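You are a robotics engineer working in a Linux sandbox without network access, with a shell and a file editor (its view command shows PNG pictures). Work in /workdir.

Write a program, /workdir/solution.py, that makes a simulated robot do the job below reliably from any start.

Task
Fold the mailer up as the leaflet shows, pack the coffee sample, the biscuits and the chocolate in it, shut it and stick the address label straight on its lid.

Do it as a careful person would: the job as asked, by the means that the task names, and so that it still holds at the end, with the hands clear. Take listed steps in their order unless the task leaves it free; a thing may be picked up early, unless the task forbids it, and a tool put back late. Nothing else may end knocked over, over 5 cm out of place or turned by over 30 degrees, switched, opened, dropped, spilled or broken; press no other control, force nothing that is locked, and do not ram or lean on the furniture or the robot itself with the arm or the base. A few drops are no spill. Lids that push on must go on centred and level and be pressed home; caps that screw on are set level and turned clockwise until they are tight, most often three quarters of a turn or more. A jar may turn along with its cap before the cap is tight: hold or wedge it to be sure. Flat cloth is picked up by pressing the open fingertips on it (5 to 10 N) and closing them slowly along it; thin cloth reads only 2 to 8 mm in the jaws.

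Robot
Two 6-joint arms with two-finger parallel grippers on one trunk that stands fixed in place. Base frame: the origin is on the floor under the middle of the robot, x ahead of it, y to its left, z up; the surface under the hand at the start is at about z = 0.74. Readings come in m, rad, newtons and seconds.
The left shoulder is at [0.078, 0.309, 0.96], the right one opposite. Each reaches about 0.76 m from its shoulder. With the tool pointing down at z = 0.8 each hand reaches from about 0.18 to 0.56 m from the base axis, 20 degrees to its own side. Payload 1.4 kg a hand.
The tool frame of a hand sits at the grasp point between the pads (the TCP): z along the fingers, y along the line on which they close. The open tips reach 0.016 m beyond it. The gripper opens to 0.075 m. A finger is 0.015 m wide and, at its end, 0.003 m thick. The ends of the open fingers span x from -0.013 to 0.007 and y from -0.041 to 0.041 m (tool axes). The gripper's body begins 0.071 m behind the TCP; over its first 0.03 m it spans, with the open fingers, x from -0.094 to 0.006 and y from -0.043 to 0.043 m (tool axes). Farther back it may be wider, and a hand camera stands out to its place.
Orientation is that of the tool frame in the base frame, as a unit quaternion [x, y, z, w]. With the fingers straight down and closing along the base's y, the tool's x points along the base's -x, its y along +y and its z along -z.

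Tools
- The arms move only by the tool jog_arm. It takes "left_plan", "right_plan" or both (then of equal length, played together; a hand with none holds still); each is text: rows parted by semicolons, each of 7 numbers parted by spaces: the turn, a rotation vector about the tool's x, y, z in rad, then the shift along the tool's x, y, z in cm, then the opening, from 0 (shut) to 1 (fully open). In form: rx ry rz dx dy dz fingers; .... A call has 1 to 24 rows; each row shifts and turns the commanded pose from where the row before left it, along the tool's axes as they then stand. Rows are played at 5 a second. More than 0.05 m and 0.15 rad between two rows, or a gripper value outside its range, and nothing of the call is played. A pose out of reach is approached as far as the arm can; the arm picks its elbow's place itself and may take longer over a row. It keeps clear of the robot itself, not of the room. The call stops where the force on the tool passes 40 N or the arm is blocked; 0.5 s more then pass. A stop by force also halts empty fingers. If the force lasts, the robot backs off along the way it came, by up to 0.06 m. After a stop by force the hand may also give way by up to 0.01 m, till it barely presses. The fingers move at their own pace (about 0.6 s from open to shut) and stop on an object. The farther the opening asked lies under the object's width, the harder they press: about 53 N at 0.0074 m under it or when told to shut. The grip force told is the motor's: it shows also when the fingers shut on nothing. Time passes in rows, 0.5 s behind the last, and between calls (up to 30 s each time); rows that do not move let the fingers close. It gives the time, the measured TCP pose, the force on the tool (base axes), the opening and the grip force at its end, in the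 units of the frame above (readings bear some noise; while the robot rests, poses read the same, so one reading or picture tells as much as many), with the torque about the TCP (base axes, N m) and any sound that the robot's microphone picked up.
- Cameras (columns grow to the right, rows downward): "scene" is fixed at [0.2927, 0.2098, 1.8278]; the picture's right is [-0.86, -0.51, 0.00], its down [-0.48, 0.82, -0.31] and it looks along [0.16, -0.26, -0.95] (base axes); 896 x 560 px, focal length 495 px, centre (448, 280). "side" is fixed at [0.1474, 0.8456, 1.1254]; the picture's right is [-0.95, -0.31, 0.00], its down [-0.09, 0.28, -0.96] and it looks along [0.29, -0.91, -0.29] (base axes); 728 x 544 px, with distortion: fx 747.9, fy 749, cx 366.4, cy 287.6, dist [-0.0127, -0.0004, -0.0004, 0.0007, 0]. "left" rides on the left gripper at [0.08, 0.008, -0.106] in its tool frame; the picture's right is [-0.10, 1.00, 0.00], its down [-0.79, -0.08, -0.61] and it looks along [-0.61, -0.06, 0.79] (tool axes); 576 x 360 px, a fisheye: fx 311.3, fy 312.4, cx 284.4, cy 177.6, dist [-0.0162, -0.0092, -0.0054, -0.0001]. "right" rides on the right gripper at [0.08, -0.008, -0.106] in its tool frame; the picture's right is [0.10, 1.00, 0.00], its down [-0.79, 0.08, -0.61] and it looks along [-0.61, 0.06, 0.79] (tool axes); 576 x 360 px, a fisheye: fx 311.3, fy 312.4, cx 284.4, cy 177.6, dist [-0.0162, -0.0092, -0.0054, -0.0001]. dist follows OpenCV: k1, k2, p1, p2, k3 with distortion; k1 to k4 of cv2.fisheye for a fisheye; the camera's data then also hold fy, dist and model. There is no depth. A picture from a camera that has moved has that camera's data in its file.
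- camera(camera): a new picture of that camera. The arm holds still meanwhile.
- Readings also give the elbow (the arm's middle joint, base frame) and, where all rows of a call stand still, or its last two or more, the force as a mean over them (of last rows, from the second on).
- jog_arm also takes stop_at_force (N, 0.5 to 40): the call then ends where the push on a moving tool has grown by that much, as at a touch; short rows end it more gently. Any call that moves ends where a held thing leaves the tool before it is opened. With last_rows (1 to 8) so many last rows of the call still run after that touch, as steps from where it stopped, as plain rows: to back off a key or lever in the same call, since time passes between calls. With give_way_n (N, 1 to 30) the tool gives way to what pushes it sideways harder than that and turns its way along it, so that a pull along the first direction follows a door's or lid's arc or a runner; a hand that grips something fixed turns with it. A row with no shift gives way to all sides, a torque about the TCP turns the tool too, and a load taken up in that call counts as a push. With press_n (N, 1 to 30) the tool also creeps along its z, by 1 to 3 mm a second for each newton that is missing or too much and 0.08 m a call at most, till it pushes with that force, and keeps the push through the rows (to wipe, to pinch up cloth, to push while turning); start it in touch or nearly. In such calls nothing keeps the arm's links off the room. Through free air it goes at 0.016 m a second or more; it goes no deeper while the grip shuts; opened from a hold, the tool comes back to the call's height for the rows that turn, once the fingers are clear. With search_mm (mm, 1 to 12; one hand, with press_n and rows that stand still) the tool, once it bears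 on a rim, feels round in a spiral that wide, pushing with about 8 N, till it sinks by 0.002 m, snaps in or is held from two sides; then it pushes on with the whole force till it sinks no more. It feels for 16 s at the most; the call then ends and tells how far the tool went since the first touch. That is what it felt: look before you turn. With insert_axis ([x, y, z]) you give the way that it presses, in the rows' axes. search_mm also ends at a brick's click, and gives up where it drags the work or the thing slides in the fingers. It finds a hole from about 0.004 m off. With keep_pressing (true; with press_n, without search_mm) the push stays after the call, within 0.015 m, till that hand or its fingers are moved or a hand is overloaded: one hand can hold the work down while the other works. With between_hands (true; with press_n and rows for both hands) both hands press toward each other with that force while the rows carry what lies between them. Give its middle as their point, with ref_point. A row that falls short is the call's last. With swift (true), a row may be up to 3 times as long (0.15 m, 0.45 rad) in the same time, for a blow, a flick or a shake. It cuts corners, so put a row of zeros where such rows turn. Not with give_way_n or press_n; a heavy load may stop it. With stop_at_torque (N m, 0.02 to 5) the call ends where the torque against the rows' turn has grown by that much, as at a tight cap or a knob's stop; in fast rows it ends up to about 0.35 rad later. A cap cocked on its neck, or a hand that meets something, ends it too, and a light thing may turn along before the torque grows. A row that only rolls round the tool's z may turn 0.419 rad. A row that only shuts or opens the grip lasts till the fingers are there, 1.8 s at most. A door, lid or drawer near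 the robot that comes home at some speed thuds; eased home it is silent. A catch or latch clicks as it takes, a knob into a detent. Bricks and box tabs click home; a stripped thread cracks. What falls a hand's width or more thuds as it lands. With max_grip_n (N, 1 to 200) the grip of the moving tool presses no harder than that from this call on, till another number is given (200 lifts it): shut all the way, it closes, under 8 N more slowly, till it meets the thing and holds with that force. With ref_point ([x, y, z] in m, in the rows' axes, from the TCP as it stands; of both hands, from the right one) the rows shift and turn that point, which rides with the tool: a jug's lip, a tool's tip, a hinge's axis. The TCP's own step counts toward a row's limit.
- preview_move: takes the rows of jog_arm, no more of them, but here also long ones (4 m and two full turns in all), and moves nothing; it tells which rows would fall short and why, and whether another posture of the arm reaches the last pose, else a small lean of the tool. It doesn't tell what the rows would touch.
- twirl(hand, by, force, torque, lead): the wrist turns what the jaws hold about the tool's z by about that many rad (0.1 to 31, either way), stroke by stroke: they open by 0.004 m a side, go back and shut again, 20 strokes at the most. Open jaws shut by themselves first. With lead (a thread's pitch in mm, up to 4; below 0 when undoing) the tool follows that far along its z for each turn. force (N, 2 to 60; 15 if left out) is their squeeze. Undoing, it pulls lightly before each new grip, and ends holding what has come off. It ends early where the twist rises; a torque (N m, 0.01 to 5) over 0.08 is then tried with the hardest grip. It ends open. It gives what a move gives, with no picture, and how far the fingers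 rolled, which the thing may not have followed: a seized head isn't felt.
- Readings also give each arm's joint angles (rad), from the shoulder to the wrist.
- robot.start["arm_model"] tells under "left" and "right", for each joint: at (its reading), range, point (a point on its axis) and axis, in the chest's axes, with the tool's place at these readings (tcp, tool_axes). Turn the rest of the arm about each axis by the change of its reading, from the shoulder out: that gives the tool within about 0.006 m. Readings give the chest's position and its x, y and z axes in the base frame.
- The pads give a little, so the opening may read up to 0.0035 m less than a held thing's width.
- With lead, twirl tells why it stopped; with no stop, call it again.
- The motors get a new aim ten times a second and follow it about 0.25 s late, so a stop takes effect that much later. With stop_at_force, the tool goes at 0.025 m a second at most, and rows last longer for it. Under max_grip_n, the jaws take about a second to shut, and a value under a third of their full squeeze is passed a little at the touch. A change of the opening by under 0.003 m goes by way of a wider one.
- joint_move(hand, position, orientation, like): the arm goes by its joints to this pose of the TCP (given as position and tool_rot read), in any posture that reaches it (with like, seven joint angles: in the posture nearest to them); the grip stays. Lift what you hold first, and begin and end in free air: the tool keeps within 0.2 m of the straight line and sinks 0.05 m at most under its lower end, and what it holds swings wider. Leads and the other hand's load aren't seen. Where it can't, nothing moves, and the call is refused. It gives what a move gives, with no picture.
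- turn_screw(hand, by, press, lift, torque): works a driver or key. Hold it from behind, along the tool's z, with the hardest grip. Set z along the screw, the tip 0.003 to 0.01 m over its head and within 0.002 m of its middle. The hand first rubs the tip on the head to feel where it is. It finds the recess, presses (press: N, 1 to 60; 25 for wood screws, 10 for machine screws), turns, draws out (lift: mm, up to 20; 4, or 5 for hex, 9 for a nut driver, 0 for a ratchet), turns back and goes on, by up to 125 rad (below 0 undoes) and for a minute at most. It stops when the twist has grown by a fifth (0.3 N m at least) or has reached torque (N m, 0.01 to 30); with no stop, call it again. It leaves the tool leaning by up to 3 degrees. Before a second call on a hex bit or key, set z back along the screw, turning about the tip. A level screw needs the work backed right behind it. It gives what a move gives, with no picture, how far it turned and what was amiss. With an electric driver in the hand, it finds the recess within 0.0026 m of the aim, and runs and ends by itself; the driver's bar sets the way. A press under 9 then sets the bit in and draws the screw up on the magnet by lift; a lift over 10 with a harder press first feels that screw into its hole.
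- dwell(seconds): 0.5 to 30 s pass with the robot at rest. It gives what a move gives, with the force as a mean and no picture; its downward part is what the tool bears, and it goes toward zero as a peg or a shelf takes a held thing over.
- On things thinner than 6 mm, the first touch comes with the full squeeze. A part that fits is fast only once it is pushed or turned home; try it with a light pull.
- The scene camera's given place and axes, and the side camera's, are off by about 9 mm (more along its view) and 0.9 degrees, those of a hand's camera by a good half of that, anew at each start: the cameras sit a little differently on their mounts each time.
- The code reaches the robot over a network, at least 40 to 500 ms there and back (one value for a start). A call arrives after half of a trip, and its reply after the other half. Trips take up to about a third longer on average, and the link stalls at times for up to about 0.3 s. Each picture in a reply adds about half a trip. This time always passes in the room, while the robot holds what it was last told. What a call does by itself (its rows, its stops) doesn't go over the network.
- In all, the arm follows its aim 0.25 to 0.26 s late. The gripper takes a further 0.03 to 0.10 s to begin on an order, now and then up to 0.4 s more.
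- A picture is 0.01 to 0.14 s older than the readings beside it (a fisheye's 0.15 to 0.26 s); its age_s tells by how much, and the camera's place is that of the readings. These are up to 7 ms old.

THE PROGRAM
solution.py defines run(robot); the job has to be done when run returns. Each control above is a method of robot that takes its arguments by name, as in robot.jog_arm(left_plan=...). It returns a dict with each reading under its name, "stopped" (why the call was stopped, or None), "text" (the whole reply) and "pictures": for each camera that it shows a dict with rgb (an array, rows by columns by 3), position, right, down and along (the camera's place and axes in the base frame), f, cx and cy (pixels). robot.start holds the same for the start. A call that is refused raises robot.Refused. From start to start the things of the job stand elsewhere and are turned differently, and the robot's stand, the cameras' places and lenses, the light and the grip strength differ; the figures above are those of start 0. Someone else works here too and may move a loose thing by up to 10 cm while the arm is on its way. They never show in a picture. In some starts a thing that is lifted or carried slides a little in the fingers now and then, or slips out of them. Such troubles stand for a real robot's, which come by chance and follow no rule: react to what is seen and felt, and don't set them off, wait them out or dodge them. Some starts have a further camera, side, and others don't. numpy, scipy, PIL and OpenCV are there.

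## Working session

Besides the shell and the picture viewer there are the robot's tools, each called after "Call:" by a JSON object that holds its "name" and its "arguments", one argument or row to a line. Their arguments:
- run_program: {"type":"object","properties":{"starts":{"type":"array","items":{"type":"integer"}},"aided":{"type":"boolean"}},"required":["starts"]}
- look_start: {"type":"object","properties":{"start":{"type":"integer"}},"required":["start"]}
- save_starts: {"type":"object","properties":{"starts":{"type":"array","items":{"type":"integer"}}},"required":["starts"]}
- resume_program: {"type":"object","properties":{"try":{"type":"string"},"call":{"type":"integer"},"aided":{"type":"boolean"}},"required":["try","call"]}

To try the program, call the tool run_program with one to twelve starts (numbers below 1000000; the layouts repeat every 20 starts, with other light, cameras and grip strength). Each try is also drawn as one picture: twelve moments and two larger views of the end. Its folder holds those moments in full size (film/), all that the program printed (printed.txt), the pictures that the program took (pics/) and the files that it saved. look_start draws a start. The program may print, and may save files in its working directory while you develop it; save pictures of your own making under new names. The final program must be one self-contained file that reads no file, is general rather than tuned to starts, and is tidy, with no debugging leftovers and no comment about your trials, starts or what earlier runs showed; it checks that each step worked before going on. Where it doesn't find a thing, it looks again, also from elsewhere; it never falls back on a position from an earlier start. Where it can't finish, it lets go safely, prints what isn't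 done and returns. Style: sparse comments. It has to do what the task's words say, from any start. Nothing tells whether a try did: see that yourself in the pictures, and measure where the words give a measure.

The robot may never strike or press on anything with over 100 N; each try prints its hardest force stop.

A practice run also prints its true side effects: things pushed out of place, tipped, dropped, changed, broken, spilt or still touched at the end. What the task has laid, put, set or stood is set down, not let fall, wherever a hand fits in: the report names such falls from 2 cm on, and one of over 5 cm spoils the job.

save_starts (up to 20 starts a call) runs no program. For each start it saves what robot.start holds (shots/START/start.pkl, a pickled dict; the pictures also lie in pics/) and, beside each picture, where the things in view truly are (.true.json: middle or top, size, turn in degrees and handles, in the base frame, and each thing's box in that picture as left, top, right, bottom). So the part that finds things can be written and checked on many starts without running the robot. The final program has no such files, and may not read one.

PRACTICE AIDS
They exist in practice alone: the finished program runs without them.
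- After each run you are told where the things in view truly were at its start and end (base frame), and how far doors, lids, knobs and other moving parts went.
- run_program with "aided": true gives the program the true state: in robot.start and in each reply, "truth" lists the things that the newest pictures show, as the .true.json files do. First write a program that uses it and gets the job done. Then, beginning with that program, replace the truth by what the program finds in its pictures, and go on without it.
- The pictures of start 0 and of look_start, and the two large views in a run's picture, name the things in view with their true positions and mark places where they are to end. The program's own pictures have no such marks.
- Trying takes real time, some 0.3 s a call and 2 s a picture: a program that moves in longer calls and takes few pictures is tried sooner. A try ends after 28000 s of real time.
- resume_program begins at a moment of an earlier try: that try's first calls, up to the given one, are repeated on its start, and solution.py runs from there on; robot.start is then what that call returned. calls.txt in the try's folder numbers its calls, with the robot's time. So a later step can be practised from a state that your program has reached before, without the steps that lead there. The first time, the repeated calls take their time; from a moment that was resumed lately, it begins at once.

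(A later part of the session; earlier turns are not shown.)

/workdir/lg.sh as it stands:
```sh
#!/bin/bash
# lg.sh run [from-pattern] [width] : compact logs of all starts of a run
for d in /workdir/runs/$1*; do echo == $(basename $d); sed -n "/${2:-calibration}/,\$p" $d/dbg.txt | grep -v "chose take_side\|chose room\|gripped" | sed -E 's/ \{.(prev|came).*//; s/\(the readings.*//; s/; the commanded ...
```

```bash
cd /workdir; cat src/lid.py
```

```text
class Closing(Packing):
    def close(self, place):
        if self.is_shut():
            return
        if self.angles["lid"] < 35:
            self.bring(place)
        for side in HANDS:
            name = f"{side} wing"
            self.until(lambda: self.angles[name] > 88, lambda: self.fold_wing(side), f"the {name} is not folded in", [name, "lid", "tuck"], tries=4)
        self.clear()
        self.until(lambda: self.angles["tuck"] > 38, lambda: self.perform(Closing.bend_tuck, zip(HANDS)), "the tuck flap is not bent", ["lid", "tuck"])
        self.until(self.is_shut, lambda: self.perform(Closing.shut_lid, zip(HANDS)), "the lid is not shut", ["lid", "tuck", "back"])

    def is_shut(self):
        if not self.shut and self.angles["lid"] > 35:
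            self.inspect_lid()
        return self.shut

    def inspect_lid(self):
        """Looks from the side whether any card stands above the mailer's walls."""
        arm = self.rig.left
        poses = ([self.touch((-0.03, v, z), tool(-75, 20), width=OPEN, give=(10, 10, 20))] for z in (0.15, 0.19) for v in (0.2, 0.16))
        self.go(arm, self.plan(arm, poses, [])[0], settle=False)
        self.observe(hands=[arm.name])
        self.shut = self.rig.robot is None or card_above(self.views[1], self.frame) < 0.12
        if self.shut:
            self.angles.update({"left wing": 98.0, "right wing": 98.0}, **shut_at(np.clip(self.angles["back"], 83, 90)))
        self.observe("lid", "tuck", "left wing", "right wing", hands=[arm.name])
        self.park(arm)

    def take_tuck(self, arm, bends=(None,)):
        """Pinches the tuck flap from above. Returns the steps that turn it about its crease and back, if that is asked."""
        def touches(aside, to):
            lid, now = self.angles["lid"], self.angles["tuck"]

            def at(angles, back=0, **options):
                return self.edge_touch(arm, "tuck", (270, arm.side * 10, 0), angles, aside, back, **options)

            path = [at({}, back, width=0.04) for back in (0.07, 0)]
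            if to is None:
                return path
            for share in np.linspace(0, 1, 6):
                angles = {"lid": lid - 8 * share, "tuck": now + share * (to - now)}
                path.append(at(angles, push=-5 * fold({**self.angles, **angles})[NAMES.index("lid"), :3, 0], without=("tuck",)))
            return path + [at({"lid": lid, "tuck": 0.5 * to}, back, without=("tuck",)) for back in (0.07, 0)]

        steps = self.approach(arm, lambda: (touches(aside, to) for to in bends for aside in (35, 45, 55)))
        self.pinch(arm, steps)
        return steps[1:]

    def fold_wing(self, side):
        """While the other hand steadies the lid, one finger swings the wing round toward the second, behind the lid."""
        arm, name, s = self.rig.arms[side], f"{side} wing", SIDES[side]
        other = self.rig.other(arm)
        if not other.holding:
            self.let_go(arm)
            self.take_tuck(other)
            self.rig.move({other: Step(other.goal, -5 * UP)})
            self.observe("lid")

        def touches(lean):
            now = self.angles[name]
            turn = rot((0, -1, 0), self.angles["back"] + self.angles["lid"] - 90) @ tool(-s * 90, lean)

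            def along(a, radius, off, width, force=0.0):
                at, face = (self.on(name, (186, s * (81.5 + radius), z - off), {name: a}) for z in (0, 1))
                return self.touch(at, turn, pad(turn, width, vec(-1, 0, 0)), width, push=force * unit(face - at),
                                  angles={name: a}, without=(name,) * bool(force))

            path = [along(now, radius, 22, 0.055) for radius in (80, 45)]
            for a, radius, off, width in ((10, 45, 5, 0.055), (35, 45, 4, 0.055), (60, 44, 3, 0.06), (85, 40, 2, 0.06), (100, 37, 2, 0.058),
                                          (115, 34, 2, 0.05), (135, 31, 2, 0.04), (155, 24, 2, 0.022), (172, 17, 2, 0.008)):
                if a > now:
                    path.append(along(a, radius, off, width, 2.0 if a < 150 else 0.1))
            return path

        self.rig.move({arm: self.approach(arm, lambda: map(touches, (60, 54, 66, 48)))}, speed=0.05, spin=30)
        self.rig.set_width(arm, 0.005 if self.angles[name] < 45 else 0)
        st(arm, self.frame, "wing")
        self.rig.move({arm: [Step(pose(-0.008 * self.frame[:3, 0]) @ arm.goal, width=0.04, speed=0.02)]})
        self.rig.move({arm: arm.goal @ pose((0, 0, -0.06))}, speed=0.08)
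        self.angles[name] = 96.0

    def bend_tuck(self, hand):
        arm = self.rig.arms[hand]
        steps = self.take_tuck(arm, (95, 85, 75))
        self.rig.move({arm: steps[:-2]}, speed=0.06, spin=30)
        self.rig.wait(2)
        self.rig.move({arm: steps[-1]}, speed=0.06, spin=30)
        self.angles["tuck"] = 1.05 * self.planned[-1].angles["tuck"]
        self.let_go(arm)

    def shut_lid(self, hand):
        """One finger draws the lid down by its tuck flap and steers that in; the other then presses it home."""
        arm, back = self.rig.arms[hand], self.angles["back"]
        other, upright = self.rig.other(arm), 90 - back

        def touches(aside):
            def on(name, u, off, lid, tuck, lean, width, force):
                angles = {"lid": upright + lid, "tuck": tuck}
                at, face = (self.on(name, (u, 0, z - off), angles) for z in (0, 1))
                turn = rot((0, -1, 0), lean) @ tool(-arm.side * 90, np.interp(lid, (0, 58), (aside, aside / 3)))
                tip = pad(turn, width, vec(-1 if name == "tuck" else 1, 0, 0)) + vec(0.005, 0, 0)
                return self.touch(at, turn, tip, width, push=force * unit(face - at), angles=angles, without=("tuck", "lid") * bool(force))

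            start, now = self.angles["lid"] - upright, self.angles["tuck"]
            path = [on("tuck", 283, off, start, now, 0, 0.058, 0) for off in (30, 8)]
            for lid, tuck, off, lean, force in ((10, 54, 3, 0, 0.3), (25, 62, 2, 0, 0.6), (40, 77, 2, 2, 1), (46, 100, 2, 2, 2.2),
                                                (52, 114, 2, 4, 3), (60, 114, 2, 11, 3), (68, 110, 2, 19, 3)):
                path.append(on("tuck", 283, off, max(lid, start), max(tuck, now), lean, 0.058, force))
            for lid, lean, force in ((70, 12, 1.5), (77, 2, 2.5), (85, -6, 4), (92, -8, 8)):
                path.append(on("lid", 186, 1.5, lid, 90, lean, OPEN, force))
            return path + [on("lid", 186, 85, 90, 90, 0, OPEN, 0)]

        steps = self.approach(arm, lambda: map(touches, (30, 40, 48)))
        self.angles.update(self.planned[4].angles)
        stages = (13, 25, back, 0), (-2, 12, back, 0), (-2, 4, back, 0)
        stop = self.plan(other, (self.wall_touches(other, "back", stages, aside, lean) for lean in (20, 12) for aside in (40, 48, 30)), steps[3:])
        self.rig.move({arm: steps[:4]}, speed=0.05, spin=30)
        self.go(other, stop[0], ahead=None)
        self.rig.move({other: stop[1:]}, speed=0.03)
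        self.rig.move({arm: steps[4:6]}, speed=0.04)
        self.rig.wait(0.5)
        self.rig.move({arm: steps[6:8]}, speed=0.04)
        self.rig.wait(0.5)
        self.rig.move({arm: steps[8:-1]}, speed=0.04)
        self.rig.wait(2)
        self.rig.move({other: stop[0]})
        self.rig.move({arm: steps[-1]})
        self.angles.update(lid=upright + 92, tuck=80)
        self.clear()

    def square_up(self, place, hand):
        """Squeezes the front and back walls upright against the lid, and takes the mailer to a place between them."""
        front = self.rig.arms[hand]
        back = self.rig.other(front)

        def squeeze(arm, name, frame, others):
            now = min(self.angles[name], 87)
            stages = (27, 25, now, 0), (2, 12, now, 0), (2, 4, now, 0), (2, 2, 91, 4), (2, 2, 93, 8)
            choices = (self.wall_touches(arm, name, stages, aside, lean, frame=frame) for lean in (20, 12, 30) for aside in (40, 30, 48, 20))
            return self.plan(arm, choices, others)

        paths = {back: [], front: []}
        for frame, order in ((self.frame, 1), (place, -1)):
            behind = squeeze(back, "back", frame, [])
            paths[back] += behind[::order]
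            paths[front] += squeeze(front, "front", frame, behind)[::order]
        self.go(back, paths[back][0], ahead=paths[back][1:])
        self.go(front, paths[front][0], ahead=None)
        for first, last, speed in ((1, 3, 0.04), (3, 5, 0.01), (5, 6, 0.025)):
            self.rig.move({arm: steps[first:last] for arm, steps in paths.items()}, speed=speed)
        self.frame = place
        self.rig.wait(2)
        self.rig.move({arm: steps[6:] for arm, steps in paths.items()}, speed=0.03)
        self.angles.update(shut_at(89.5), front=91)
        self.clear()
        self.observe("shut")
```

```bash
cd /workdir; ./lg.sh 084_start36 "bend_tuck" 200 | head -70; diff tmp/src_v4/lid.py src/lid.py
```

```text
== 084_start36
[1070] chose bend_tuck 0 left lack 0.0
[1078] see (0.333 -0.044 1) err [0.3 -3.] -1.6 218/287 lid=-8/-1
[1100] CHECKPOINT bend_tuck_left t=1733 real=3454 pics=190
[1103] see (0.335 -0.041 1) err [2.4 -0.1] -0.6 470/596 lid=-6/-1 tuck=47/46
[1103] chose shut_lid 0 left lack 2.0
[1151] see (0.335 -0.034 1) err [1.8 -0.3] 0.3 486/547 lid=56 tuck=43/45 back=85
[1155] card above 0.40 3212
[1157] see (0.335 -0.034 1) err [1.6 -0.4] 0.3 456/481 lid=56/57 tuck=44/45 Lwing=111/96 Rwing=76
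[1159] chose shut_lid 0 left lack 1.1
[1170] see (0.335 -0.034 1) err [1.8 -0.2] 0.4 383/402 Rwing=76/96 Lwing=111/96
[1203] see (0.343 -0.032 -2) err [1.2 -1.7] 0.2 525/581 lid=59 tuck=48/44 back=85 Rwing=76/96
[1207] see (0.343 -0.033 -1) err [1.1 -1.7] 0.3 442/510 Lwing=111/96
[1207] card above 0.37 3343
[1209] see (0.343 -0.032 -2) err [1.1 -1.1] 0.1 479/513 lid=57/58 tuck=42/44 Lwing=109/96 Rwing=76
[1211] chose shut_lid 0 left lack 0.7
[1219] see (0.343 -0.032 -2) err [1.2 -0.8] 0.2 340/360 Rwing=76/96 Lwing=109/96
[1245] PREVIEW left hand would fall short: row 3 (row 3: the arm would meet the other arm; short by 0.017 m and 0.035 rad; no clear posture reaches the last pose from here; it does with the tool turne
[1255] see (0.351 -0.030 -4) err [1.5 -0.3] 0.1 596/651 lid=58 tuck=42/46 back=85 Rwing=76/96
[1259] see (0.351 -0.030 -4) err [1.4 -0.6] 0.0 501/545 Lwing=109/96
[1259] card above 0.38 3482
[1261] see (0.350 -0.030 -4) err [1.3 -0.5] 0.0 500/542 lid=58/59 tuck=45/46 Lwing=108/96 Rwing=76
[1263] STAGE FAILED the lid is not shut (it did not take)
[1266] see (0.351 -0.030 -4) err [2. -0.3] 0.2 611/675 back=85 lid=58 front=109 tuck=42/46 Lwing=108 Rwing=99/96
[1266] chose close 0 (0.351 -0.030 -4) lack 0.0
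[1270] see (0.351 -0.030 -4) err [1.9 -0.5] 0.1 510/578 Lwing=108/96 front=109/90
[1270] card above 0.38 3409
[1272] see (0.351 -0.030 -4) err [1.8 -0.4] 0.1 526/584 lid=58/59 tuck=46/46 Lwing=109/96 Rwing=77 front=109/90
[1274] plan approach take_tuck left lack 245.1 reach choice 0
[1274] MISHAP the right wing is not folded in the left hand has no room (reach)
[1277] see (0.351 -0.030 -4) err [1.9 -0.3] 0.2 620/684 Rwing=100/96 lid=58 tuck=42/46
[1281] see (0.351 -0.030 -4) err [1.9 -0.5] 0.1 515/582 Lwing=109/96 front=109/90
[1281] card above 0.39 3341
[1283] see (0.351 -0.030 -4) err [1.8 -0.4] 0.2 532/589 lid=58/59 tuck=46/46 Lwing=109/96 Rwing=77 front=109/90
[1285] chose shut_lid 0 left lack 0.0
[1296] see (0.351 -0.030 -4) err [2. -0.3] 0.2 372/389 Rwing=77/96 Lwing=109/96 front=109/90
[1332] see (0.360 -0.028 -5) err [1.7 -1.4] 0.4 611/697 lid=59 tuck=50 back=85 Rwing=77/96
[1336] see (0.360 -0.028 -5) err [1.7 -1.6] 0.4 472/564 Lwing=109/96 tuck=50/44 front=109/90
[1336] card above 0.37 3345
[1338] see (0.360 -0.028 -5) err [1.6 -0.9] 0.4 502/564 lid=57/59 tuck=45/44 Lwing=111/96 Rwing=77 front=109/90
[1340] chose shut_lid 0 left lack 0.0
[1351] see (0.360 -0.028 -5) err [1.9 -0.9] 0.3 319/341 Rwing=77/96 Lwing=111/96 front=109/90
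[1384] see (0.367 -0.025 -8) err [1.4 -0.1] -0.1 691/741 lid=57 tuck=43 back=86 Rwing=77/96
[1388] see (0.367 -0.025 -8) err [1.4 -0.1] -0.0 495/544 Lwing=111/96 front=109/90
[1388] card above 0.38 3426
[1390] see (0.367 -0.025 -8) err [1.4 -0.2] 0.0 491/546 lid=57/59 tuck=45/44 Lwing=111/96 Rwing=77 front=109/90
[1392] chose shut_lid 0 left lack 0.0
[1402] see (0.367 -0.025 -8) err [1.5 -0.8] -0.1 329/333 Rwing=77/96 Lwing=111/96 front=109/90
[1434] see (0.378 -0.025 -11) err [2.8 -1.3] -0.4 662/725 lid=57 tuck=43 back=86 Rwing=77/96
[1438] see (0.378 -0.025 -11) err [2.8 -1.1] -0.2 504/554 Lwing=111/96 front=109/90
[1438] card above 0.38 3405
[1440] see (0.378 -0.025 -11) err [2.7 -1.2] -0.2 506/554 lid=57/59 tuck=44/43 Lwing=106/96 Rwing=77 front=109/90
[1442] CRASH Failed('the lid is not shut (it did not take)') ['shut_and_label:2344', 'attempt:2330', 'close:2021', 'until:1362']
[1442] END real=4230 pics=261
4,7c4,8
<     def is_shut(self):
<         return self.angles["back"] + self.angles["lid"] > 172 and self.angles["tuck"] > 68
< 
<     def close(self):
---
>     def close(self, place):
>         if self.is_shut():
>             return
>         if self.angles["lid"] < 35:
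>             self.bring(place)
14,16c15,31
<         self.perform(Closing.square_up, zip(HANDS))
<         self.clear()
<         self.observe("back", "front", "lid")
---
> 
>     def is_shut(self):
>         if not self.shut and self.angles["lid"] > 35:
>             self.inspect_lid()
>         return self.shut
> 
>     def inspect_lid(self):
>         """Looks from the side whether any card stands above the mailer's walls."""
>         arm = self.rig.left
>         poses = ([self.touch((-0.03, v, z), tool(-75, 20), width=OPEN, give=(10, 10, 20))] for z in (0.15, 0.19) for v in (0.2, 0.16))
>         self.go(arm, self.plan(arm, poses, [])[0], settle=False)
>         self.observe(hands=[arm.name])
>         self.shut = self.rig.robot is None or card_above(self.views[1], self.frame) < 0.12
>         if self.shut:
>             self.angles.update({"left wing": 98.0, "right wing": 98.0}, **shut_at(np.clip(self.angles["back"], 83, 90)))
>         self.observe("lid", "tuck", "left wing", "right wing", hands=[arm.name])
>         self.park(arm)
57,59c72,74
<             path = [along(now, radius, 22, 0.05) for radius in (80, 45)]
<             for a, radius, off, width in ((10, 45, 5, 0.05), (35, 45, 4, 0.05), (60, 44, 3, 0.05), (85, 40, 2, 0.05),
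<                                           (110, 35, 2, 0.042), (135, 31, 2, 0.03), (155, 24, 2, 0.018), (172, 17, 2, 0.008)):
---
>             path = [along(now, radius, 22, 0.055) for radius in (80, 45)]
>             for a, radius, off, width in ((10, 45, 5, 0.055), (35, 45, 4, 0.055), (60, 44, 3, 0.06), (85, 40, 2, 0.06), (100, 37, 2, 0.058),
>                                           (115, 34, 2, 0.05), (135, 31, 2, 0.04), (155, 24, 2, 0.022), (172, 17, 2, 0.008)):
110c125
<         probe(self, "bent", "lid", "tuck", "left wing", "right wing")
---
>         self.rig.wait(0.5)
112c127
<         probe(self, "in", "lid", "tuck", "left wing", "right wing")
---
>         self.rig.wait(0.5)
114d128
<         probe(self, "home", "lid", "tuck", "back", "front")
121,122c135,136
<     def square_up(self, hand):
<         """Squeezes the front and back walls upright against the lid."""
---
>     def square_up(self, place, hand):
>         """Squeezes the front and back walls upright against the lid, and takes the mailer to a place between them."""
124,126c138,141
<         back, paths = self.rig.other(front), {}
<         for arm, name in ((back, "back"), (front, "front")):
<             now = self.angles[name]
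---
>         back = self.rig.other(front)
> 
>         def squeeze(arm, name, frame, others):
>             now = min(self.angles[name], 87)
128,129c143,150
<             choices = (self.wall_touches(arm, name, stages, aside, lean) for lean in (20, 12, 30) for aside in (40, 30, 48, 20))
<             paths[arm] = self.plan(arm, choices, paths.get(back, []))
---
>             choices = (self.wall_touches(arm, name, stages, aside, lean, frame=frame) for lean in (20, 12, 30) for aside in (40, 30, 48, 20))
>             return self.plan(arm, choices, others)
> 
>         paths = {back: [], front: []}
>         for frame, order in ((self.frame, 1), (place, -1)):
>             behind = squeeze(back, "back", frame, [])
>             paths[back] += behind[::order]
>             paths[front] += squeeze(front, "front", frame, behind)[::order]
132,133c153,155
<         self.rig.move({arm: steps[1:3] for arm, steps in paths.items()}, speed=0.04)
<         self.rig.move({arm: steps[3:] for arm, steps in paths.items()}, speed=0.01)
---
>         for first, last, speed in ((1, 3, 0.04), (3, 5, 0.01), (5, 6, 0.025)):
>             self.rig.move({arm: steps[first:last] for arm, steps in paths.items()}, speed=speed)
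>         self.frame = place
135,136c157,160
<         self.rig.move({arm: steps[2::-1] for arm, steps in paths.items()}, speed=0.03)
<         self.angles.update(front=91, back=89.5, lid=92.5, tuck=87)
---
>         self.rig.move({arm: steps[6:] for arm, steps in paths.items()}, speed=0.03)
>         self.angles.update(shut_at(89.5), front=91)
>         self.clear()
>         self.observe("shut")
```

```bash
cd /workdir; cat src/job.py; cat src/rig.py
```

```text
def pad(turn, width, side):
    """The end of the inner pad of that finger which stands toward the given direction."""
    return vec(0.001, np.sign(turn[:, 1] @ side) * width / 2, 0.016)


class Bench:
    """What is known of the table, and the ways of bringing a hand to work on it."""

    def __init__(self, rig, frame):
        self.rig, self.frame, self.angles = rig, frame, dict.fromkeys(NAMES, 0.0)
        self.things, self.packs, self.stowed, self.locked = {}, {}, [], set()
        self.board, self.board_shift, self.shut = None, np.zeros(3), False
        self.label, self.pinched, self.labelled = None, None, False
        self.views, self.lack, self.retry = [], 0.0, 0

    def observe(self, *parts, hands=HANDS):
        """Looks where the mailer is and how the given parts stand. Returns how far it has moved."""
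        if self.rig.robot is None:
            return 0.0
        self.views = [self.rig.look()] + [self.rig.look(self.rig.arms[hand]) for hand in hands]
        frame, angles, agree, seen = self.track(self.angles, self.loose_parts() if self.shut and parts else parts, 0)
        if agree < max(60, 0.6 * seen):
            self.views = [self.rig.look(eye) for eye in (None, *self.rig.arms.values())]
            back = min(self.angles["back"], 48)
            guesses = [angles, {**self.angles, "floor": 0}] + [{**self.angles, "back": back, "floor": back}] * self.may_tip()
            frame, angles, agree, seen = max((self.track(guess, self.loose_parts(), 12) for guess in guesses), key=lambda t: t[2] - 0.4 * t[3])
            if agree < max(60, 0.45 * seen):
                raise Failed("the mailer is not seen clearly")
        moved, self.frame, self.angles = distance(frame, self.frame), frame, angles
        if self.shut:
            self.angles.update(shut_at(np.clip(angles["back"], 80, 91)))
        return moved

    def may_tip(self):
        return not self.locked and bool(self.angles["back"] > 10)

    def loose_parts(self):
        return ["shut", "front"] if self.shut else [part for part in PARTS if "wing" in part or part.split()[0] not in self.locked]

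    def track(self, angles, parts, habit):
        return track(self.views, self.frame, angles, parts, habit)

    def survey(self, views):
        """Notes the packs, the label and what else stands on the table."""
        for view in views:
            if "board" not in self.things or not view.hand:
                self.see_board(view)
            for name in PACKS:
                if name not in self.stowed and (name not in self.packs or not view.hand):
                    self.see_pack(view, name)
            if self.pinched is None and (self.label is None or not view.hand):
                self.see_label(view)
            if not view.hand:
                leaflet = find_leaflet(view)
                if leaflet is not None:
                    self.things["leaflet"] = cuboid("leaflet", leaflet @ LEANING, LEAFLET, 0.015)
                for k, outline in enumerate(find_clutter(view)):
                    self.things[k] = block("clutter", pose((0, 0, TABLE + 0.03)), outline, 0.03, 0.005)

    def see_board(self, view):
        frame = find_solid(view, view.evidence("board"), BOARD, TABLE + BOARD[2] / 2, (0.5, 0), (0.25, 0.55), range(0, 180, 4))
        if frame is not None:
            self.put_board(frame)
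        return frame is not None

    def put_board(self, frame):
        self.board, self.things["board"] = frame, cuboid("board", frame, BOARD, 0.006)

    def see_pack(self, view, name, **where):
        frame = find_pack(view, name, TABLE + BOARD[2], **where)
        if frame is not None:
            on_board = "board" in self.things and block_gaps([self.things["board"]], frame[:3, 3] * (1, 1, 0) + TABLE * UP)[0] < 0.005
            bottom = self.bed_height(name) if self.inside(frame) else TABLE + on_board * BOARD[2]
            if abs(bottom - TABLE - BOARD[2]) > 0.002:
                frame = find_pack(view, name, bottom, frame[:2, 3], (0.05, 0.05))
        if frame is not None:
            self.packs[name] = frame
        return frame is not None

    def see_label(self, view, **where):
        frame = find_label(view, **where)
        if frame is not None:
            self.label = frame
            self.things["feeder"] = cuboid("feeder", frame @ pose((0.041, 0, -FEEDER[2] / 2)), FEEDER, 0.012)
        return frame is not None

    def inside(self, frame):
        return self.angles["left inner"] > 80 and (np.abs(apply(inv(self.frame), frame[:3, 3])[:2]) < (0.059, 0.085)).all()

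    def bed_height(self, name):
        return TABLE + 2 * HALF + sum(PACKS[other][2] for other in self.stowed if other != name)

    def blocks(self, angles={}, without=(), margin=0.005, frame=None):
        card = card_blocks(self.frame if frame is None else frame, {**self.angles, **angles}, margin)
        packs = [cuboid(name, T, PACKS[name], margin) for name, T in self.packs.items()]
        return [TABLE_BLOCK, *(b for b in [*self.things.values(), *card, *packs] if b[0] not in without)]

    def touch(self, at, turn, tip=TIP, width=0.0, give=(0, 0, 0), push=(0, 0, 0), speed=None, angles={}, without=(), frame=None):
        """A touch given in the mailer's frame."""
        T = self.frame if frame is None else frame
        return Touch(apply(T, at), T[:3, :3] @ turn, self.blocks(angles, without, frame=frame), vec(*tip), width, give, T[:3, :3] @ push, speed, angles)

    def touch_at(self, frame, at, turn, **options):
        """A touch given in another frame than the mailer's."""
        T = inv(self.frame) @ frame
        return self.touch(apply(T, at), T[:3, :3] @ turn, **options)

    def on(self, name, point, angles={}):
        """Where a point of the flat blank (mm) lies once the creases are bent."""
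        return apply(fold({**self.angles, **angles})[NAMES.index(name)], vec(*point) / 1000)

    def clearance(self, arm, steps=None):
        other = self.rig.other(arm)
        return Clearance(arm, other, ([Step(other.goal)] if other.holding else []) if steps is None else steps)

    def plan(self, arm, choices, others=None, supple=15.0, limit=0.007):
        """The steps of the first choice of touches that has room, else of the one that lacks least."""
        best, clearance = None, self.clearance(arm, others)
        for k, touches in enumerate(choices):
            steps, (lack, what) = fit_path(clearance, touches, supple)
            if best is None or lack < best[0]:
                best, self.planned = (lack, what, steps, k), touches
            if lack < 0.002:
                break
        note("  plan", sys._getframe(1).f_code.co_name, sys._getframe(2).f_code.co_name, arm.name, "lack %.1f" % (best[0] * 1e3), best[1], "choice", best[3]) if VERBOSE or self.rig.robot and best[0] > 0.002 else None
        if best[0] > limit:
            raise Failed(f"the {arm.name} hand has no room ({best[1]})")
        self.lack = max(self.lack, best[0])
        return best[2]

    def choose(self, task, options):
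        """The first option with which a rehearsal of the task finds room, else the one with which it lacks least."""
        best, failure = None, Failed("there is no room on the table")
        for k, option in enumerate(options):
            twin = copy.deepcopy(self, {id(self.rig.robot): None, id(self.views): []})
            twin.lack = 0.0
            try:
                task(twin, *option)
            except Failed as e:
                failure = e
                note("   option", k, show(option), e) if VERBOSE else None
                continue
            if best is None or twin.lack + 0.0002 * k < best[0]:
                best = twin.lack + 0.0002 * k, option, k
            if best[0] < 0.002 + 0.0004 * k:
                break
        if best is None:
            raise failure
        note(" chose", task.__name__, best[2], show(best[1]), "lack %.1f" % (best[0] * 1e3)) if self.rig.robot or VERBOSE else None
        return best[1]

    def perform(self, task, options):
        return task(self, *self.choose(task, options))

    def until(self, done, act, what, parts=(), tries=3, keep=None):
        """Repeats an act until a look at the given parts shows its result; starts afresh after a mishap."""
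        why = "it did not take"
        for k in range(tries):
            if done():
                return
            try:
                self.retry = k
                act()
                self.observe(*parts)
            except Failed as e:
                if self.rig.robot is None:
                    raise
                why = e
                note("MISHAP", what, e)
                self.clear(keep if self.angles["back"] > 75 and k % 3 < 2 else None)
                self.observe(*parts)
        if not done():
            raise Failed(f"{what} ({why})")

    def go(self, arm, step, settle=True, ahead=()):
        """Takes a hand to a step by a free way, and the other hand out of the way of that and the steps ahead."""
        step, other = step if isinstance(step, Step) else Step(step), self.rig.other(arm)
        self.let_go(arm)
        width = arm.grip * OPEN if step.width is None else step.width
        if not other.holding and gap(other.goal, parked(other))[0] > 0.02 and ahead is not None:
            reads = other.aim[None]
            if self.clearance(other, [step, *ahead]).lack(reads, other.error(other.q)[None], other.width, [TABLE_BLOCK])[0][-2] > -0.01:
                self.park(other)
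        way = [step.pose]
        if self.rig.robot:
            way = find_way(self.clearance(arm, [Step(other.goal)]), step.pose, width, self.blocks(margin=0.012))
            if way is None:
                raise Failed(f"the {arm.name} hand has no free way")
            self.rig.move({arm: [Step(T, width=width) for T in way]}, speed=0.22, spin=32, settle=settle)
        else:
            self.rig.play({arm: [arm.row(arm.as_read(step.pose), arm.lead, width / OPEN)]})

    def park(self, arm):
        if gap(arm.goal, parked(arm))[0] > 0.02:
            try:
                self.go(arm, parked(arm), settle=False, ahead=None)
            except Failed:
                self.rig.move({arm: arm.goal @ pose((0, 0, -0.05))}, speed=0.06)
                self.go(arm, parked(arm), settle=False, ahead=None)

    def approach(self, arm, choices, look=None, **options):
        """Plans and goes to the first step; anew, if the work is then seen to lie elsewhere. Returns the other steps."""
        look, moved = look or (lambda: self.observe(hands=[arm.name])), 1.0
        for _ in range(5):
            steps = self.plan(arm, choices(), **options)
            self.go(arm, steps[0], ahead=steps[1:])
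            if moved < 0.008 or self.rig.other(arm).holding:
                return steps[1:]
            moved = look()
            if moved < 0.001:
                return steps[1:]
        raise Failed("the work does not lie still")

    def work(self, arm, choices, spots, force=20):
        """Like approach, with the other hand pressing the mailer down at one of the spots (u, v, opening)."""
        other, moved = self.rig.other(arm), 1.0
        for _ in range(5):
            steps = self.plan(arm, choices(), [])
            swept = list({b[1].tobytes(): b for t in self.planned for b in self.blocks(t.angles) + self.blocks()}.values())
            if other.holding and any(np.linalg.norm(apply(inv(self.frame), other.tip)[:2] - s[:2]) < 0.012 for s in spots):
                T = other.holding.pose
                stay = Touch(apply(T, TIP), T[:3, :3], swept, TIP, other.holding.width, (0, 0, 0))
                if fit_path(self.clearance(other, steps), [stay])[1][0] < 0.004:
                    self.go(arm, steps[0])
                    return steps[1:]

            def touches(u, v, width, web):
                path = [self.touch((u, v, z), tool(web, 10), TIP, width, (0, 40, 80)) for z in (0.03, 0.005)]
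                return [path[0], replace(path[1], blocks=swept)]

            outward = self.outward(other)
            above, down = self.plan(other, [touches(*spot, outward + turn) for spot in spots for turn in (0, 10)], steps, 0.1)
            self.let_go(other)
            self.go(arm, steps[0])
            self.go(other, above, ahead=None)
            if moved < 0.008 or (moved := self.observe()) < 0.001:
                self.press(other, down, TABLE + 2 * HALF, force)
                return steps[1:]
        raise Failed("the mailer does not lie still")

    def outward(self, arm):
        """The heading, in the mailer's frame, in which an arm reaches for it."""
        return heading(self.frame[:3, :3].T @ (self.frame[:3, 3] - arm.chain.point[0]))

    def press(self, arm, step, height, force):
        ends = apply(step.pose, [(x, 0, 0.016) for x in (-0.0055, 0.0065)])
        T = pose((height - ends[:, 2].min()) * UP) @ step.pose
        self.rig.move({arm: [Step(pose(0.004 * UP) @ T, speed=0.05), Step(T, -3 * UP, speed=0.007), Step(T, -force * UP)]})
        arm.holding = step

    def pinch(self, arm, steps, least=0.001, most=0.005):
        """Goes on to a grip on the card; the hand will later leave the way it came."""
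        arm.holding = Step(arm.goal, width=steps[0].width)
        self.rig.move({arm: steps[0]}, speed=0.08)
        self.rig.settle(arm, within=0.0015)
        arm.leaving = inv(arm.goal) @ arm.holding.pose
        self.rig.grip(arm, least, most)

    def let_go(self, *arms):
        for arm in (arm for arm in arms if arm.holding):
            self.rig.move({arm: arm.goal})
            if arm.leaving is not None:
                self.rig.set_width(arm, min(arm.holding.width, 0.035), max_grip_n=200)
            away = pose(0.025 * UP) @ arm.goal if arm.leaving is None else arm.goal @ arm.leaving
            arm.holding = arm.leaving = None
            self.rig.move({arm: away}, speed=0.09)

    def clear(self, keep=None):
        """Lets go, and takes the hands out of the way, but for one that is to keep its grip."""
        for arm in sorted(self.rig.arms.values(), key=lambda a: a.holding is not None):
            squeezing = arm.width > arm.grip * OPEN + 0.001
            if not (arm is keep and arm.holding and squeezing):
                if squeezing and not arm.holding:
                    self.rig.set_width(arm, min(arm.width + 0.02, OPEN), max_grip_n=200)
                self.let_go(arm)
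                self.park(arm)


class Failed(Exception):
    pass


TIP = vec(0, 0, 0.016)
OPEN = 0.075
FRICTION = np.radians([0.3, 0.72, 0.58, 0.46, 0.4, 0.47])
PLAY = np.radians([0.12, 0.05, 0.05, 0.2, 0.2, 0.6])
STIFFNESS = vec(75, 75, 75, 12, 12, 10)
FLEX = np.radians([0, 0.06, 0.04, 0.45, 0.5, 0])
# Calibration of an arm: joint offsets, shift and tilt of its base, shift and turn of its camera, wrist flex.
CAL_SIGMA = np.r_[[0.012, 0.02, 0.02, 0.04, 0.04, 0.06], [0.01] * 3, [0.008] * 3, [0.004] * 3, [0.007] * 3, [0.003] * 2]


def tool(web, lean=0.0, toward=None):
    """Fingers down with their webs at one heading, then leant to point toward another (degrees)."""
    toward = web if toward is None else toward
    return rot(rz(toward)[:, 1], -lean) @ rz(web) @ DOWN


def at_tip(p, R, tip=TIP):
    return pose(np.asarray(p, float) - R @ tip, R)


@dataclass
class Step:
    """A true pose of the tool, the force to exert there, the opening, and the speed of the way to it."""
    pose: np.ndarray
    push: tuple = (0, 0, 0)
    width: float = None
    speed: float = None


class Arm:
    def __init__(self, name, start):
        self.name, self.side = name, SIDES[name]
        self.chain = Chain(start["arm_model"][name], np.array(start["chest position"]))
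        self.cal, self.load = np.zeros(len(CAL_SIGMA)), np.zeros((0, 4))
        self.holding = self.leaving = None
        self.take(start)
        self.grip = min(1.0, self.width / OPEN)
        self.rebase()

    def take(self, reply):
        self.read = pose(reply[self.name + "_position"], Rot.from_quat(reply[self.name + "_tool_rot"]).as_matrix())
        self.q = self.chain.ik(self.read)[0]
        self.width = reply[self.name + "_grip_width"]
        self.force = np.array(reply[self.name + "_force"])

    def rebase(self, sent=None):
        self.sent, self.aim, self.lead, self.push = self.read if sent is None else sent, self.read, np.zeros(6), np.zeros(3)

    def error(self, q, cal=None):
        """The motion that takes the tool from where it is read to where it is."""
        cal = self.cal if cal is None else cal
        T, pts, axes = self.chain.frames(q)
        masses = np.array([(pts[1] + pts[2]) / 2, (pts[2] + pts[3]) / 2, pts[3], apply(T, (-0.04, 0, -0.11))])
        lever = masses[None] - pts[:, None]
        torque = 9.81 * (lever[..., 0] * axes[:, None, 1] - lever[..., 1] * axes[:, None, 0])
        load = (torque * vec(1.4, 1.0, 0.5, 1.0) * (np.arange(6)[:, None] <= vec(1, 2, 3, 5))).sum(1)
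        flex = FLEX + np.r_[0, 0, 0, cal[18:20], 0]
        base = pose(pts[0]) @ twist(cal[6:12]) @ pose(-pts[0])
        return base @ self.chain.fk(q + cal[:6] + flex * load) @ inv(T)

    def true(self, read):
        return self.error(self.chain.ik(read)[0]) @ read

    def as_read(self, goal):
        read = goal
        for _ in range(4):
            read = inv(self.error(self.chain.ik(read)[0])) @ goal
        return read

    @property
    def pose(self):
        return self.true(self.read)

    @property
    def goal(self):
        return self.true(self.aim)

    @property
    def tip(self):
        return apply(self.pose, TIP)

    @contextlib.contextmanager
    def carrying(self, balls):
        self.load = balls
        try:
            yield
        finally:
            self.load = balls[:0]

    def room(self, goal):
        return self.chain.ik(self.as_read(goal))[1]

    def bent(self, aim, push, lead=0):
        """The motion from a pose as read to the command that pushes there, with the joints led on by their friction."""
        q = self.chain.ik(aim)[0]
        T, points, axes = self.chain.frames(q)
        return self.chain.fk(q + lead + np.cross(axes, apply(T, TIP) - points) @ push / STIFFNESS) @ inv(T)

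    def row(self, aim, lead, grip):
        self.aim, self.lead, self.grip = aim, lead, grip
        return self.bent(aim, self.push, lead) @ aim, grip


def plans(arms, rows):
    """The arguments of a call for rows that hold a commanded pose and an opening for each arm."""
    out = {}
    for arm, column in zip(arms, zip(*rows)):
        poses = [arm.sent] + [T for T, _ in column]
        steps = [inv(A) @ B for A, B in zip(poses, poses[1:])]
        numbers = [[*rotvec(T[:3, :3]), *T[:3, 3] * 100, grip] for T, (_, grip) in zip(steps, column)]
        out[arm.name + "_plan"] = ";".join(" ".join("%.5f" % x for x in row) for row in numbers)
    return out


class Rig:
    """Both arms and the cameras. Without a robot it only pretends to move, for rehearsals."""

    def __init__(self, robot):
        self.robot = robot
        self.arms = {name: Arm(name, robot.start) for name in HANDS}
        self.left, self.right = self.arms["left"], self.arms["right"]
        self.scene_cal = np.zeros(6)
        self.heard = ""

    def other(self, arm):
        return self.left if arm is self.right else self.right

    def call(self, tool, **arguments):
        try:
            reply = getattr(self.robot, tool)(**arguments)
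        except self.robot.Refused as e:
            raise Failed(f"a call was refused: {e}")
        self.heard += reply["text"]
        return reply

    def play(self, commands, **options):
        """Plays lists of commanded poses and openings."""
        if self.robot is None:
            for arm in commands:
                arm.read, arm.width = arm.aim, arm.grip * OPEN
            return
        todo, spare = list(zip(*commands.values())), 8
        while todo:
            rows, sent = [], [a.sent for a in commands]
            while todo and len(rows) < 24:
                parts = int((np.array([gap(S, T) for S, (T, _) in zip(sent, todo[0])]) / (0.048, 0.145)).max()) + 1
                rows.append([(blend(S, T, 1 / parts), grip) for S, (T, grip) in zip(sent, todo[0])])
                sent = [T for T, _ in rows[-1]]
                todo = todo[parts == 1:]
            # A row that falls short would shift all later ones unnoticed, so it is left out.
            if max(distance(arm.sent, T) for row in rows for arm, (T, _) in zip(commands, row)) > 0.008:
                short = re.findall(r"fall short: row (\d+)", self.call("preview_move", **plans(commands, rows))["text"])
                if short:
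                    k = min(map(int, short))
                    rows, todo, spare = rows[:k - 1], rows[k:] + todo, spare - 1
            stopped = None
            if rows:
                reply = self.call("jog_arm", **plans(commands, rows), **options)
                stopped = reply["stopped"]
                for arm, (T, _) in zip(commands, rows[-1]):
                    arm.sent = T
                for arm in self.arms.values():
                    arm.take(reply)
            if stopped and "left the tool" in stopped and spare > 0:
                others = {a: (a.sent, a.grip) for a in self.arms.values() if a not in commands}
                for arm in self.arms.values():
                    arm.sent = arm.read
                near = np.argmin([sum(gap(a.read, T)[0] for a, (T, _) in zip(commands, row)) for row in rows])
                todo = [(*row, *others.values()) for row in rows[near:] + todo]
                commands, spare = [*commands, *others], spare - 2
            elif stopped or spare < 0:
                for arm in self.arms.values() if stopped else commands:
                    arm.rebase(None if stopped else arm.sent)
                raise Failed(f"a move ended early: {stopped or 'the arm has no room'}")

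    def move(self, paths, speed=0.16, spin=24.0, settle=False):
        """Takes the arms together through their lists of steps or true poses."""
        paths = {a: [s if isinstance(s, Step) else Step(s) for s in (p if isinstance(p, list) else [p])] for a, p in paths.items()}
        marks = {a: [(a.aim, a.push, a.grip)] for a in paths}
        for k in range(max(map(len, paths.values()))):
            legs, n = {}, 1
            for a, path in paths.items():
                step, (aim, push, grip) = path[min(k, len(path) - 1)], marks[a][-1]
                goal = a.as_read(step.pose)
                legs[a] = aim, goal, push, np.array(step.push, float), grip if step.width is None else step.width / OPEN
                shift, turn = gap(aim, goal)
                n = max(n, 5 * shift / (step.speed or speed), 5 * np.degrees(turn) / spin, np.abs(step.push - push).max() / 4)
            n = int(np.ceil(n - 0.1))
            for a, (aim, goal, push, force, grip) in legs.items():
                marks[a] += [(blend(aim, goal, s), push + s * (force - push), grip) for s in np.arange(1, n + 1) / n]
        joints = {a: a.chain.ik(np.array([m[0] for m in marks[a]])) for a in paths}
        for a, (_, room) in joints.items():
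            if room[1:].min() < min(0.01, room[0] - 0.005):
                raise Failed(f"the {a.name} arm cannot reach {np.round(marks[a][-1][0][:3, 3], 3)}")
        rows = {a: [] for a in paths}
        for a, (q, _) in joints.items():
            for (aim, a.push, grip), change in zip(marks[a][1:], np.diff(q, axis=0)):
                rows[a].append(a.row(aim, np.clip(a.lead + 6 * change, -FRICTION, FRICTION), grip))
        self.play(rows)
        if settle:
            self.settle(*paths)

    def settle(self, *arms, within=0.0008):
        """Takes up what friction has left between the aim and the reading."""
        for _ in range(4):
            rows = {}
            for a in arms:
                shift, turn = gap(a.aim, a.read)
                if shift > within or turn > 0.008:
                    miss = a.chain.ik(a.aim)[0] - a.q
                    pulling = miss * (a.lead + miss) > 0.5 * FRICTION * np.abs(miss)
                    lead = np.where(pulling, a.lead + miss, 0.8 * FRICTION * np.sign(miss))
                    lead = np.clip(np.where(np.abs(miss) > 0.0012, lead, a.lead), -3 * FRICTION, 3 * FRICTION)
                    rows[a] = [a.row(a.aim, lead, a.grip)]
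            if not rows:
                return
            self.play(rows)

    def set_width(self, arm, width, **options):
        self.play({arm: [arm.row(arm.aim, arm.lead, width / OPEN)]}, **options)

    def wait(self, seconds):
        if self.robot:
            self.call("dwell", seconds=seconds)

    def grip(self, arm, least, most):
        """Shuts the fingers and makes sure that they hold something of that width."""
        self.set_width(arm, 0)
        note("  gripped", arm.name, arm.width * 1e3) if self.robot else None
        if self.robot and not least <= arm.width <= most:
            raise Failed(f"the {arm.name} hand missed its grip")

    def look(self, arm=None):
        """A picture from a hand or the scene camera, placed where the camera truly is."""
        name = arm.name if arm else "scene"
        view = View(self.call("camera", camera=name)["pictures"][name])
        view.told, view.hand = view.T, arm and arm.name
        if arm:
            view.q, view.tool, view.width = arm.q, arm.read, arm.width
        view.T, balls = self.placed(view), []
        for each in self.arms.values():
            _, _, centres, radii = arm_balls(each, each.read, each.width)
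            balls.append(np.c_[apply(each.error(each.q), centres), radii])
        view.prepare(np.concatenate(balls))
        return view

    def placed(self, view, cal=None):
        if view.hand is None:
            return view.told @ twist(self.scene_cal if cal is None else cal)
        arm = self.arms[view.hand]
        cal = arm.cal if cal is None else cal
        return arm.error(view.q, cal) @ view.told @ twist(cal[12:18])
```

```bash
cd /workdir; sed -n '1100,1160p' runs/084_start36/calls.txt | cut -c1-200; ls runs/084_start36/pics | awk -F_ '$1>=1095 && $1<=1260' | tr '\n' ' '; ls runs/084_start36/film
```

```text
1100 1733.2 s jog_arm
1101 1733.6 s camera
1102 1734.3 s camera
1103 1735.1 s camera
1104 1742.0 s preview_move
1105 1746.0 s jog_arm
1106 1746.4 s preview_move
1107 1747.5 s jog_arm
1108 1748.0 s camera
1109 1748.8 s camera
1110 1750.8 s preview_move
1111 1751.9 s jog_arm
1112 1753.2 s jog_arm
1113 1754.4 s jog_arm
1114 1754.9 s preview_move
1115 1756.0 s jog_arm
1116 1757.2 s jog_arm
1117 1757.9 s preview_move
1118 1762.7 s jog_arm
1119 1763.6 s preview_move
1120 1769.3 s jog_arm
1121 1769.8 s preview_move
1122 1771.6 s jog_arm
1123 1772.7 s jog_arm
1124 1773.9 s jog_arm
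1125 1774.4 s preview_move
1126 1775.6 s jog_arm
1127 1776.8 s jog_arm
1128 1777.3 s preview_move
1129 1779.5 s jog_arm
1130 1780.0 s preview_move
1131 1782.5 s jog_arm
1132 1783.9 s dwell
1133 1784.6 s preview_move
1134 1786.5 s jog_arm
1135 1788.0 s dwell
1136 1788.4 s preview_move
1137 1790.8 s jog_arm
1138 1793.8 s dwell
1139 1794.2 s preview_move
1140 1795.6 s jog_arm
1141 1796.0 s preview_move
1142 1797.6 s jog_arm
1143 1798.4 s preview_move
1144 1803.1 s jog_arm
1145 1803.8 s preview_move
1146 1809.7 s jog_arm
1147 1810.2 s preview_move
1148 1811.9 s jog_arm
1149 1812.4 s camera
1150 1813.2 s camera
1151 1813.9 s camera
1152 1819.8 s preview_move
1153 1825.7 s jog_arm
1154 1826.1 s camera
1155 1827.0 s camera
1156 1828.5 s camera
1157 1829.2 s camera
1158 1835.8 s preview_move
1159 1841.6 s jog_arm
1160 1843.1 s preview_move
1099_scene.json 1099_scene.png 1100_left.json 1100_left.png 1101_right.json 1101_right.png 1117_scene.json 1117_scene.png 1118_left.json 1118_left.png 1141_scene.json 1141_scene.png 1142_left.json 1142_left.png 1143_right.json 1143_right.png 1148_scene.json 1148_scene.png 1149_left.json 1149_left.png 1189_scene.json 1189_scene.png 1190_left.json 1190_left.png 1191_right.json 1191_right.png 1194_scene.json 1194_scene.png 1195_left.json 1195_left.png 1196_scene.json 1196_scene.png 1197_left.json 1197_left.png 1209_scene.json 1209_scene.png 1210_left.json 1210_left.png 1241_scene.json 1241_scene.png 1242_left.json 1242_left.png 1243_right.json 1243_right.png 1246_scene.json 1246_scene.png 1247_left.json 1247_left.png 1248_scene.json 1248_scene.png 1249_left.json 1249_left.png 1258_scene.json 1258_scene.png 1259_left.json 1259_left.png 00_0s.png
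01_889s.png
02_1226s.png
03_1411s.png
04_1642s.png
05_1854s.png
06_1940s.png
07_2043s.png
08_2163s.png
09_2261s.png
10_2332s.png
11_2365s.png
```

```bash
cd /workdir; for s in 31 35 38 30 32 39; do ./lg.sh 084_start$s "CHECKPOINT bend_tuck" 200 | head -14; done
```

```text
== 084_start31
[1300] CHECKPOINT bend_tuck_left t=1606 real=3767 pics=242
[1303] see (0.328 -0.036 -2) err [-5.5 0.2] -0.8 411/547 lid=-6/-1 tuck=49/46
[1303] chose shut_lid 0 left lack 0.0
[1315] see (0.328 -0.036 -2) err [-5.5 0.4] -0.5 234/365 Rtop=77/82
[1348] see (0.335 -0.035 -2) err [1.6 0.9] 0.1 496/534 lid=56 tuck=36/41 back=85 Rtop=77/82
[1352] see (0.335 -0.035 -2) err [1.5 1.1] 0.2 436/491 tuck=36/41 front=117/91
[1352] card above 0.35 3362
[1354] see (0.335 -0.035 -2) err [1.5 1.3] 0.3 494/552 lid=56/57 tuck=38/41 Lwing=104/92 Rwing=81 front=117/91
[1356] chose shut_lid 1 right lack 0.2
[1366] see (0.334 -0.034 -3) err [0.7 1.6] -0.1 226/253 Lwing=104/92 Rwing=81/98 Rtop=77/82 front=117/91
[1405] see (0.339 -0.037 1) err [0.4 1.] -0.2 548/603 lid=59 tuck=35/40 back=84 Rtop=77/82 Rwing=81/98
[1409] see (0.339 -0.037 1) err [0.4 1.1] -0.2 494/558 Lwing=104/92 tuck=35/40 front=117/91
[1409] card above 0.35 3282
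== 084_start35
[1185] CHECKPOINT bend_tuck_left t=1592 real=4324 pics=199
[1188] see (0.363 -0.043 1) err [0.5 0.2] 0.3 497/613 lid=9/10 tuck=41/41
[1188] chose shut_lid 0 left lack 1.1
[1233] see (0.370 -0.042 -0) err [-0.2 0.1] 0.3 570/663 lid=57 tuck=48/41 back=85 Rinner=99/90
[1237] see (0.370 -0.042 -1) err [-0.2 0.2] 0.0 494/582 tuck=48/41 front=85/90
[1237] card above 0.38 2916
[1239] see (0.370 -0.042 -1) err [-0.2 0.1] -0.0 541/619 lid=56/56 tuck=41/41 Lwing=110/94 Rwing=80 front=85/90
[1241] chose shut_lid 1 right lack 0.2
[1251] see (0.369 -0.042 -1) err [-0.3 -0.] 0.1 300/340 Lwing=110/94 Rwing=80/95 front=85/90 Rinner=99/90
[1284] see (0.378 -0.044 2) err [-1.7 0.2] -0.3 624/756 lid=57 tuck=63/40 back=84 Rwing=80/95 Rinner=99/90
[1288] see (0.378 -0.044 2) err [-1.7 0.3] -0.5 500/633 Lwing=110/94 tuck=63/40 front=85/90
[1288] card above 0.37 2941
[1290] see (0.378 -0.044 2) err [-1.7 0.2] -0.5 521/646 lid=58/58 tuck=43/40 Lwing=106/94 Rwing=80 front=85/90
== 084_start38
[1336] CHECKPOINT bend_tuck_left t=1462 real=3409 pics=238
[1339] see (0.322 -0.030 -4) err [-3.9 -0.1] -0.0 416/579 lid=-4/-1 tuck=49/47
[1339] chose shut_lid 0 left lack 0.0
[1385] see (0.335 -0.028 -8) err [2.8 0.6] 0.0 561/597 lid=55 tuck=38/37 back=85
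[1389] see (0.335 -0.027 -8) err [2.8 1.3] 0.2 414/478 front=113/87
[1389] card above 0.32 3880
[1391] see (0.335 -0.027 -8) err [2.9 1.2] 0.2 439/502 lid=55/57 tuck=37/37 Lwing=102/100 Rwing=80 front=113/87
[1393] chose shut_lid 0 left lack 0.0
[1403] see (0.335 -0.030 -7) err [3.2 -1.2] 0.3 168/170 Rwing=80/91 front=113/87
[1447] see (0.346 -0.029 -11) err [1.4 -0.4] -0.6 561/635 lid=58 tuck=38/34 back=84 Rwing=80/91
[1451] see (0.346 -0.028 -11) err [1.4 -0.] -0.5 483/545 front=113/87
[1451] card above 0.35 3673
[1453] see (0.346 -0.028 -11) err [1.4 0.1] -0.6 486/548 lid=57/59 tuck=40/34 Lwing=99/100 Rwing=79 front=113/87
== 084_start30
[1086] CHECKPOINT bend_tuck_left t=1358 real=3097 pics=186
[1089] see (0.342 -0.039 0) err [1.4 0.8] -0.4 409/531 lid=-2/-0 tuck=45/45 Linner=98/93
[1089] chose shut_lid 0 left lack 0.0
[1099] see (0.343 -0.040 0) err [1.5 -0.1] -0.4 291/330 Linner=98/93
[1132] see (0.347 -0.041 -0) err [1.4 -0.3] 0.9 620/686 lid=100 tuck=113 back=85
[1136] see (0.347 -0.041 -1) err [0.5 -0.1] 0.8 407/469 Linner=98/93 tuck=113/80
[1136] card above 0.00 2910
[1138] see (0.346 -0.041 -0) err [-0.5 -0.3] 0.9 441/498 back=84/84 lid=100/98 tuck=89/80 front=88/87 Linner=98/93
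[1140] CHECKPOINT close t=1440 real=3247 pics=198
[1141] chose stick_label 0 (0.375 -0.035 0) left lack 0.8
[1174] see (0.375 -0.036 -5) err [0.7 -1.1] -0.5 704/750 back=91 lid=92 tuck=84 front=87
[1175] chose <lambda> 0 right 52 0 90 lack 0.7
[1184] plan approach peel_label right lack 3.1 reach choice 0
== 084_start32
[1091] CHECKPOINT bend_tuck_left t=1294 real=3177 pics=201
[1094] see (0.338 -0.037 -0) err [-1.2 -0.4] 0.6 458/571 lid=-3/-1 tuck=47/47
[1094] chose shut_lid 0 left lack 0.0
[1140] PREVIEW left hand would fall short: row 3 (row 3: the arm would meet the other arm; short by 0.019 m and 0.035 rad; no clear posture reaches the last pose from here; it does with the tool turne
[1150] see (0.339 -0.037 -1) err [0.1 -0.2] -0.1 480/592 lid=104 tuck=98 back=84
[1154] see (0.339 -0.036 -1) err [-0.1 0.3] 0.2 451/556 tuck=98/80
[1154] card above 0.00 3183
[1156] see (0.339 -0.036 -1) err [0.3 0.2] 0.1 428/503 back=84/83 lid=99/99 tuck=88/80 front=88/86
[1158] CHECKPOINT close t=1381 real=3338 pics=213
[1159] chose stick_label 0 (0.375 -0.035 0) left lack 0.0
[1170] PREVIEW left hand would fall short: row 24 (row 24: the arm would meet the robot's body; short by 0.006 m and 0.017 rad; no clear posture reaches the last pose from here; it does with the tool 
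[1193] see (0.372 -0.039 -5) err [0.2 -4.1] 0.3 639/705 back=90 lid=90 tuck=86 front=90
[1194] chose <lambda> 0 right 52 0 90 lack 0.4
== 084_start39
[1151] CHECKPOINT bend_tuck_left t=1581 real=3604 pics=193
[1154] see (0.359 -0.048 1) err [1.1 -0.6] -0.1 505/558 lid=-0/1 tuck=42/42
[1154] chose shut_lid 0 left lack 0.0
[1158] see (0.360 -0.048 1) err [1.6 -0.7] -0.0 129/138 Rtop=81/87
[1182] PREVIEW left hand would fall short: row 3 (row 3: the arm would meet the other arm; short by 0.011 m and 0.017 rad; no clear posture reaches the last pose from here; it does with the tool turne
[1190] see (0.360 -0.049 1) err [0.9 -1.3] 0.8 470/584 lid=104/98 tuck=104 back=85 Rtop=81/87 Rinner=100/93
[1194] see (0.360 -0.043 0) err [0.6 4.5] 0.6 304/362 lid=104/98 tuck=104/81
[1194] card above 0.00 3285
[1196] see (0.360 -0.043 1) err [0.9 4.2] 1.0 273/313 back=85/84 lid=98/98 tuck=85/81 front=91/88
[1198] CHECKPOINT close t=1658 real=3707 pics=205
[1199] chose stick_label 0 (0.360 -0.043 1) left lack 1.0
[1226] see (0.359 -0.048 -0) err [0.4 1.1] -0.2 628/676 back=89 lid=90/93 tuck=85 front=91 Rtop=81/87 Rinner=100/93 Rwing=98/92
[1227] chose <lambda> 0 right 52 0 90 lack 1.2
```

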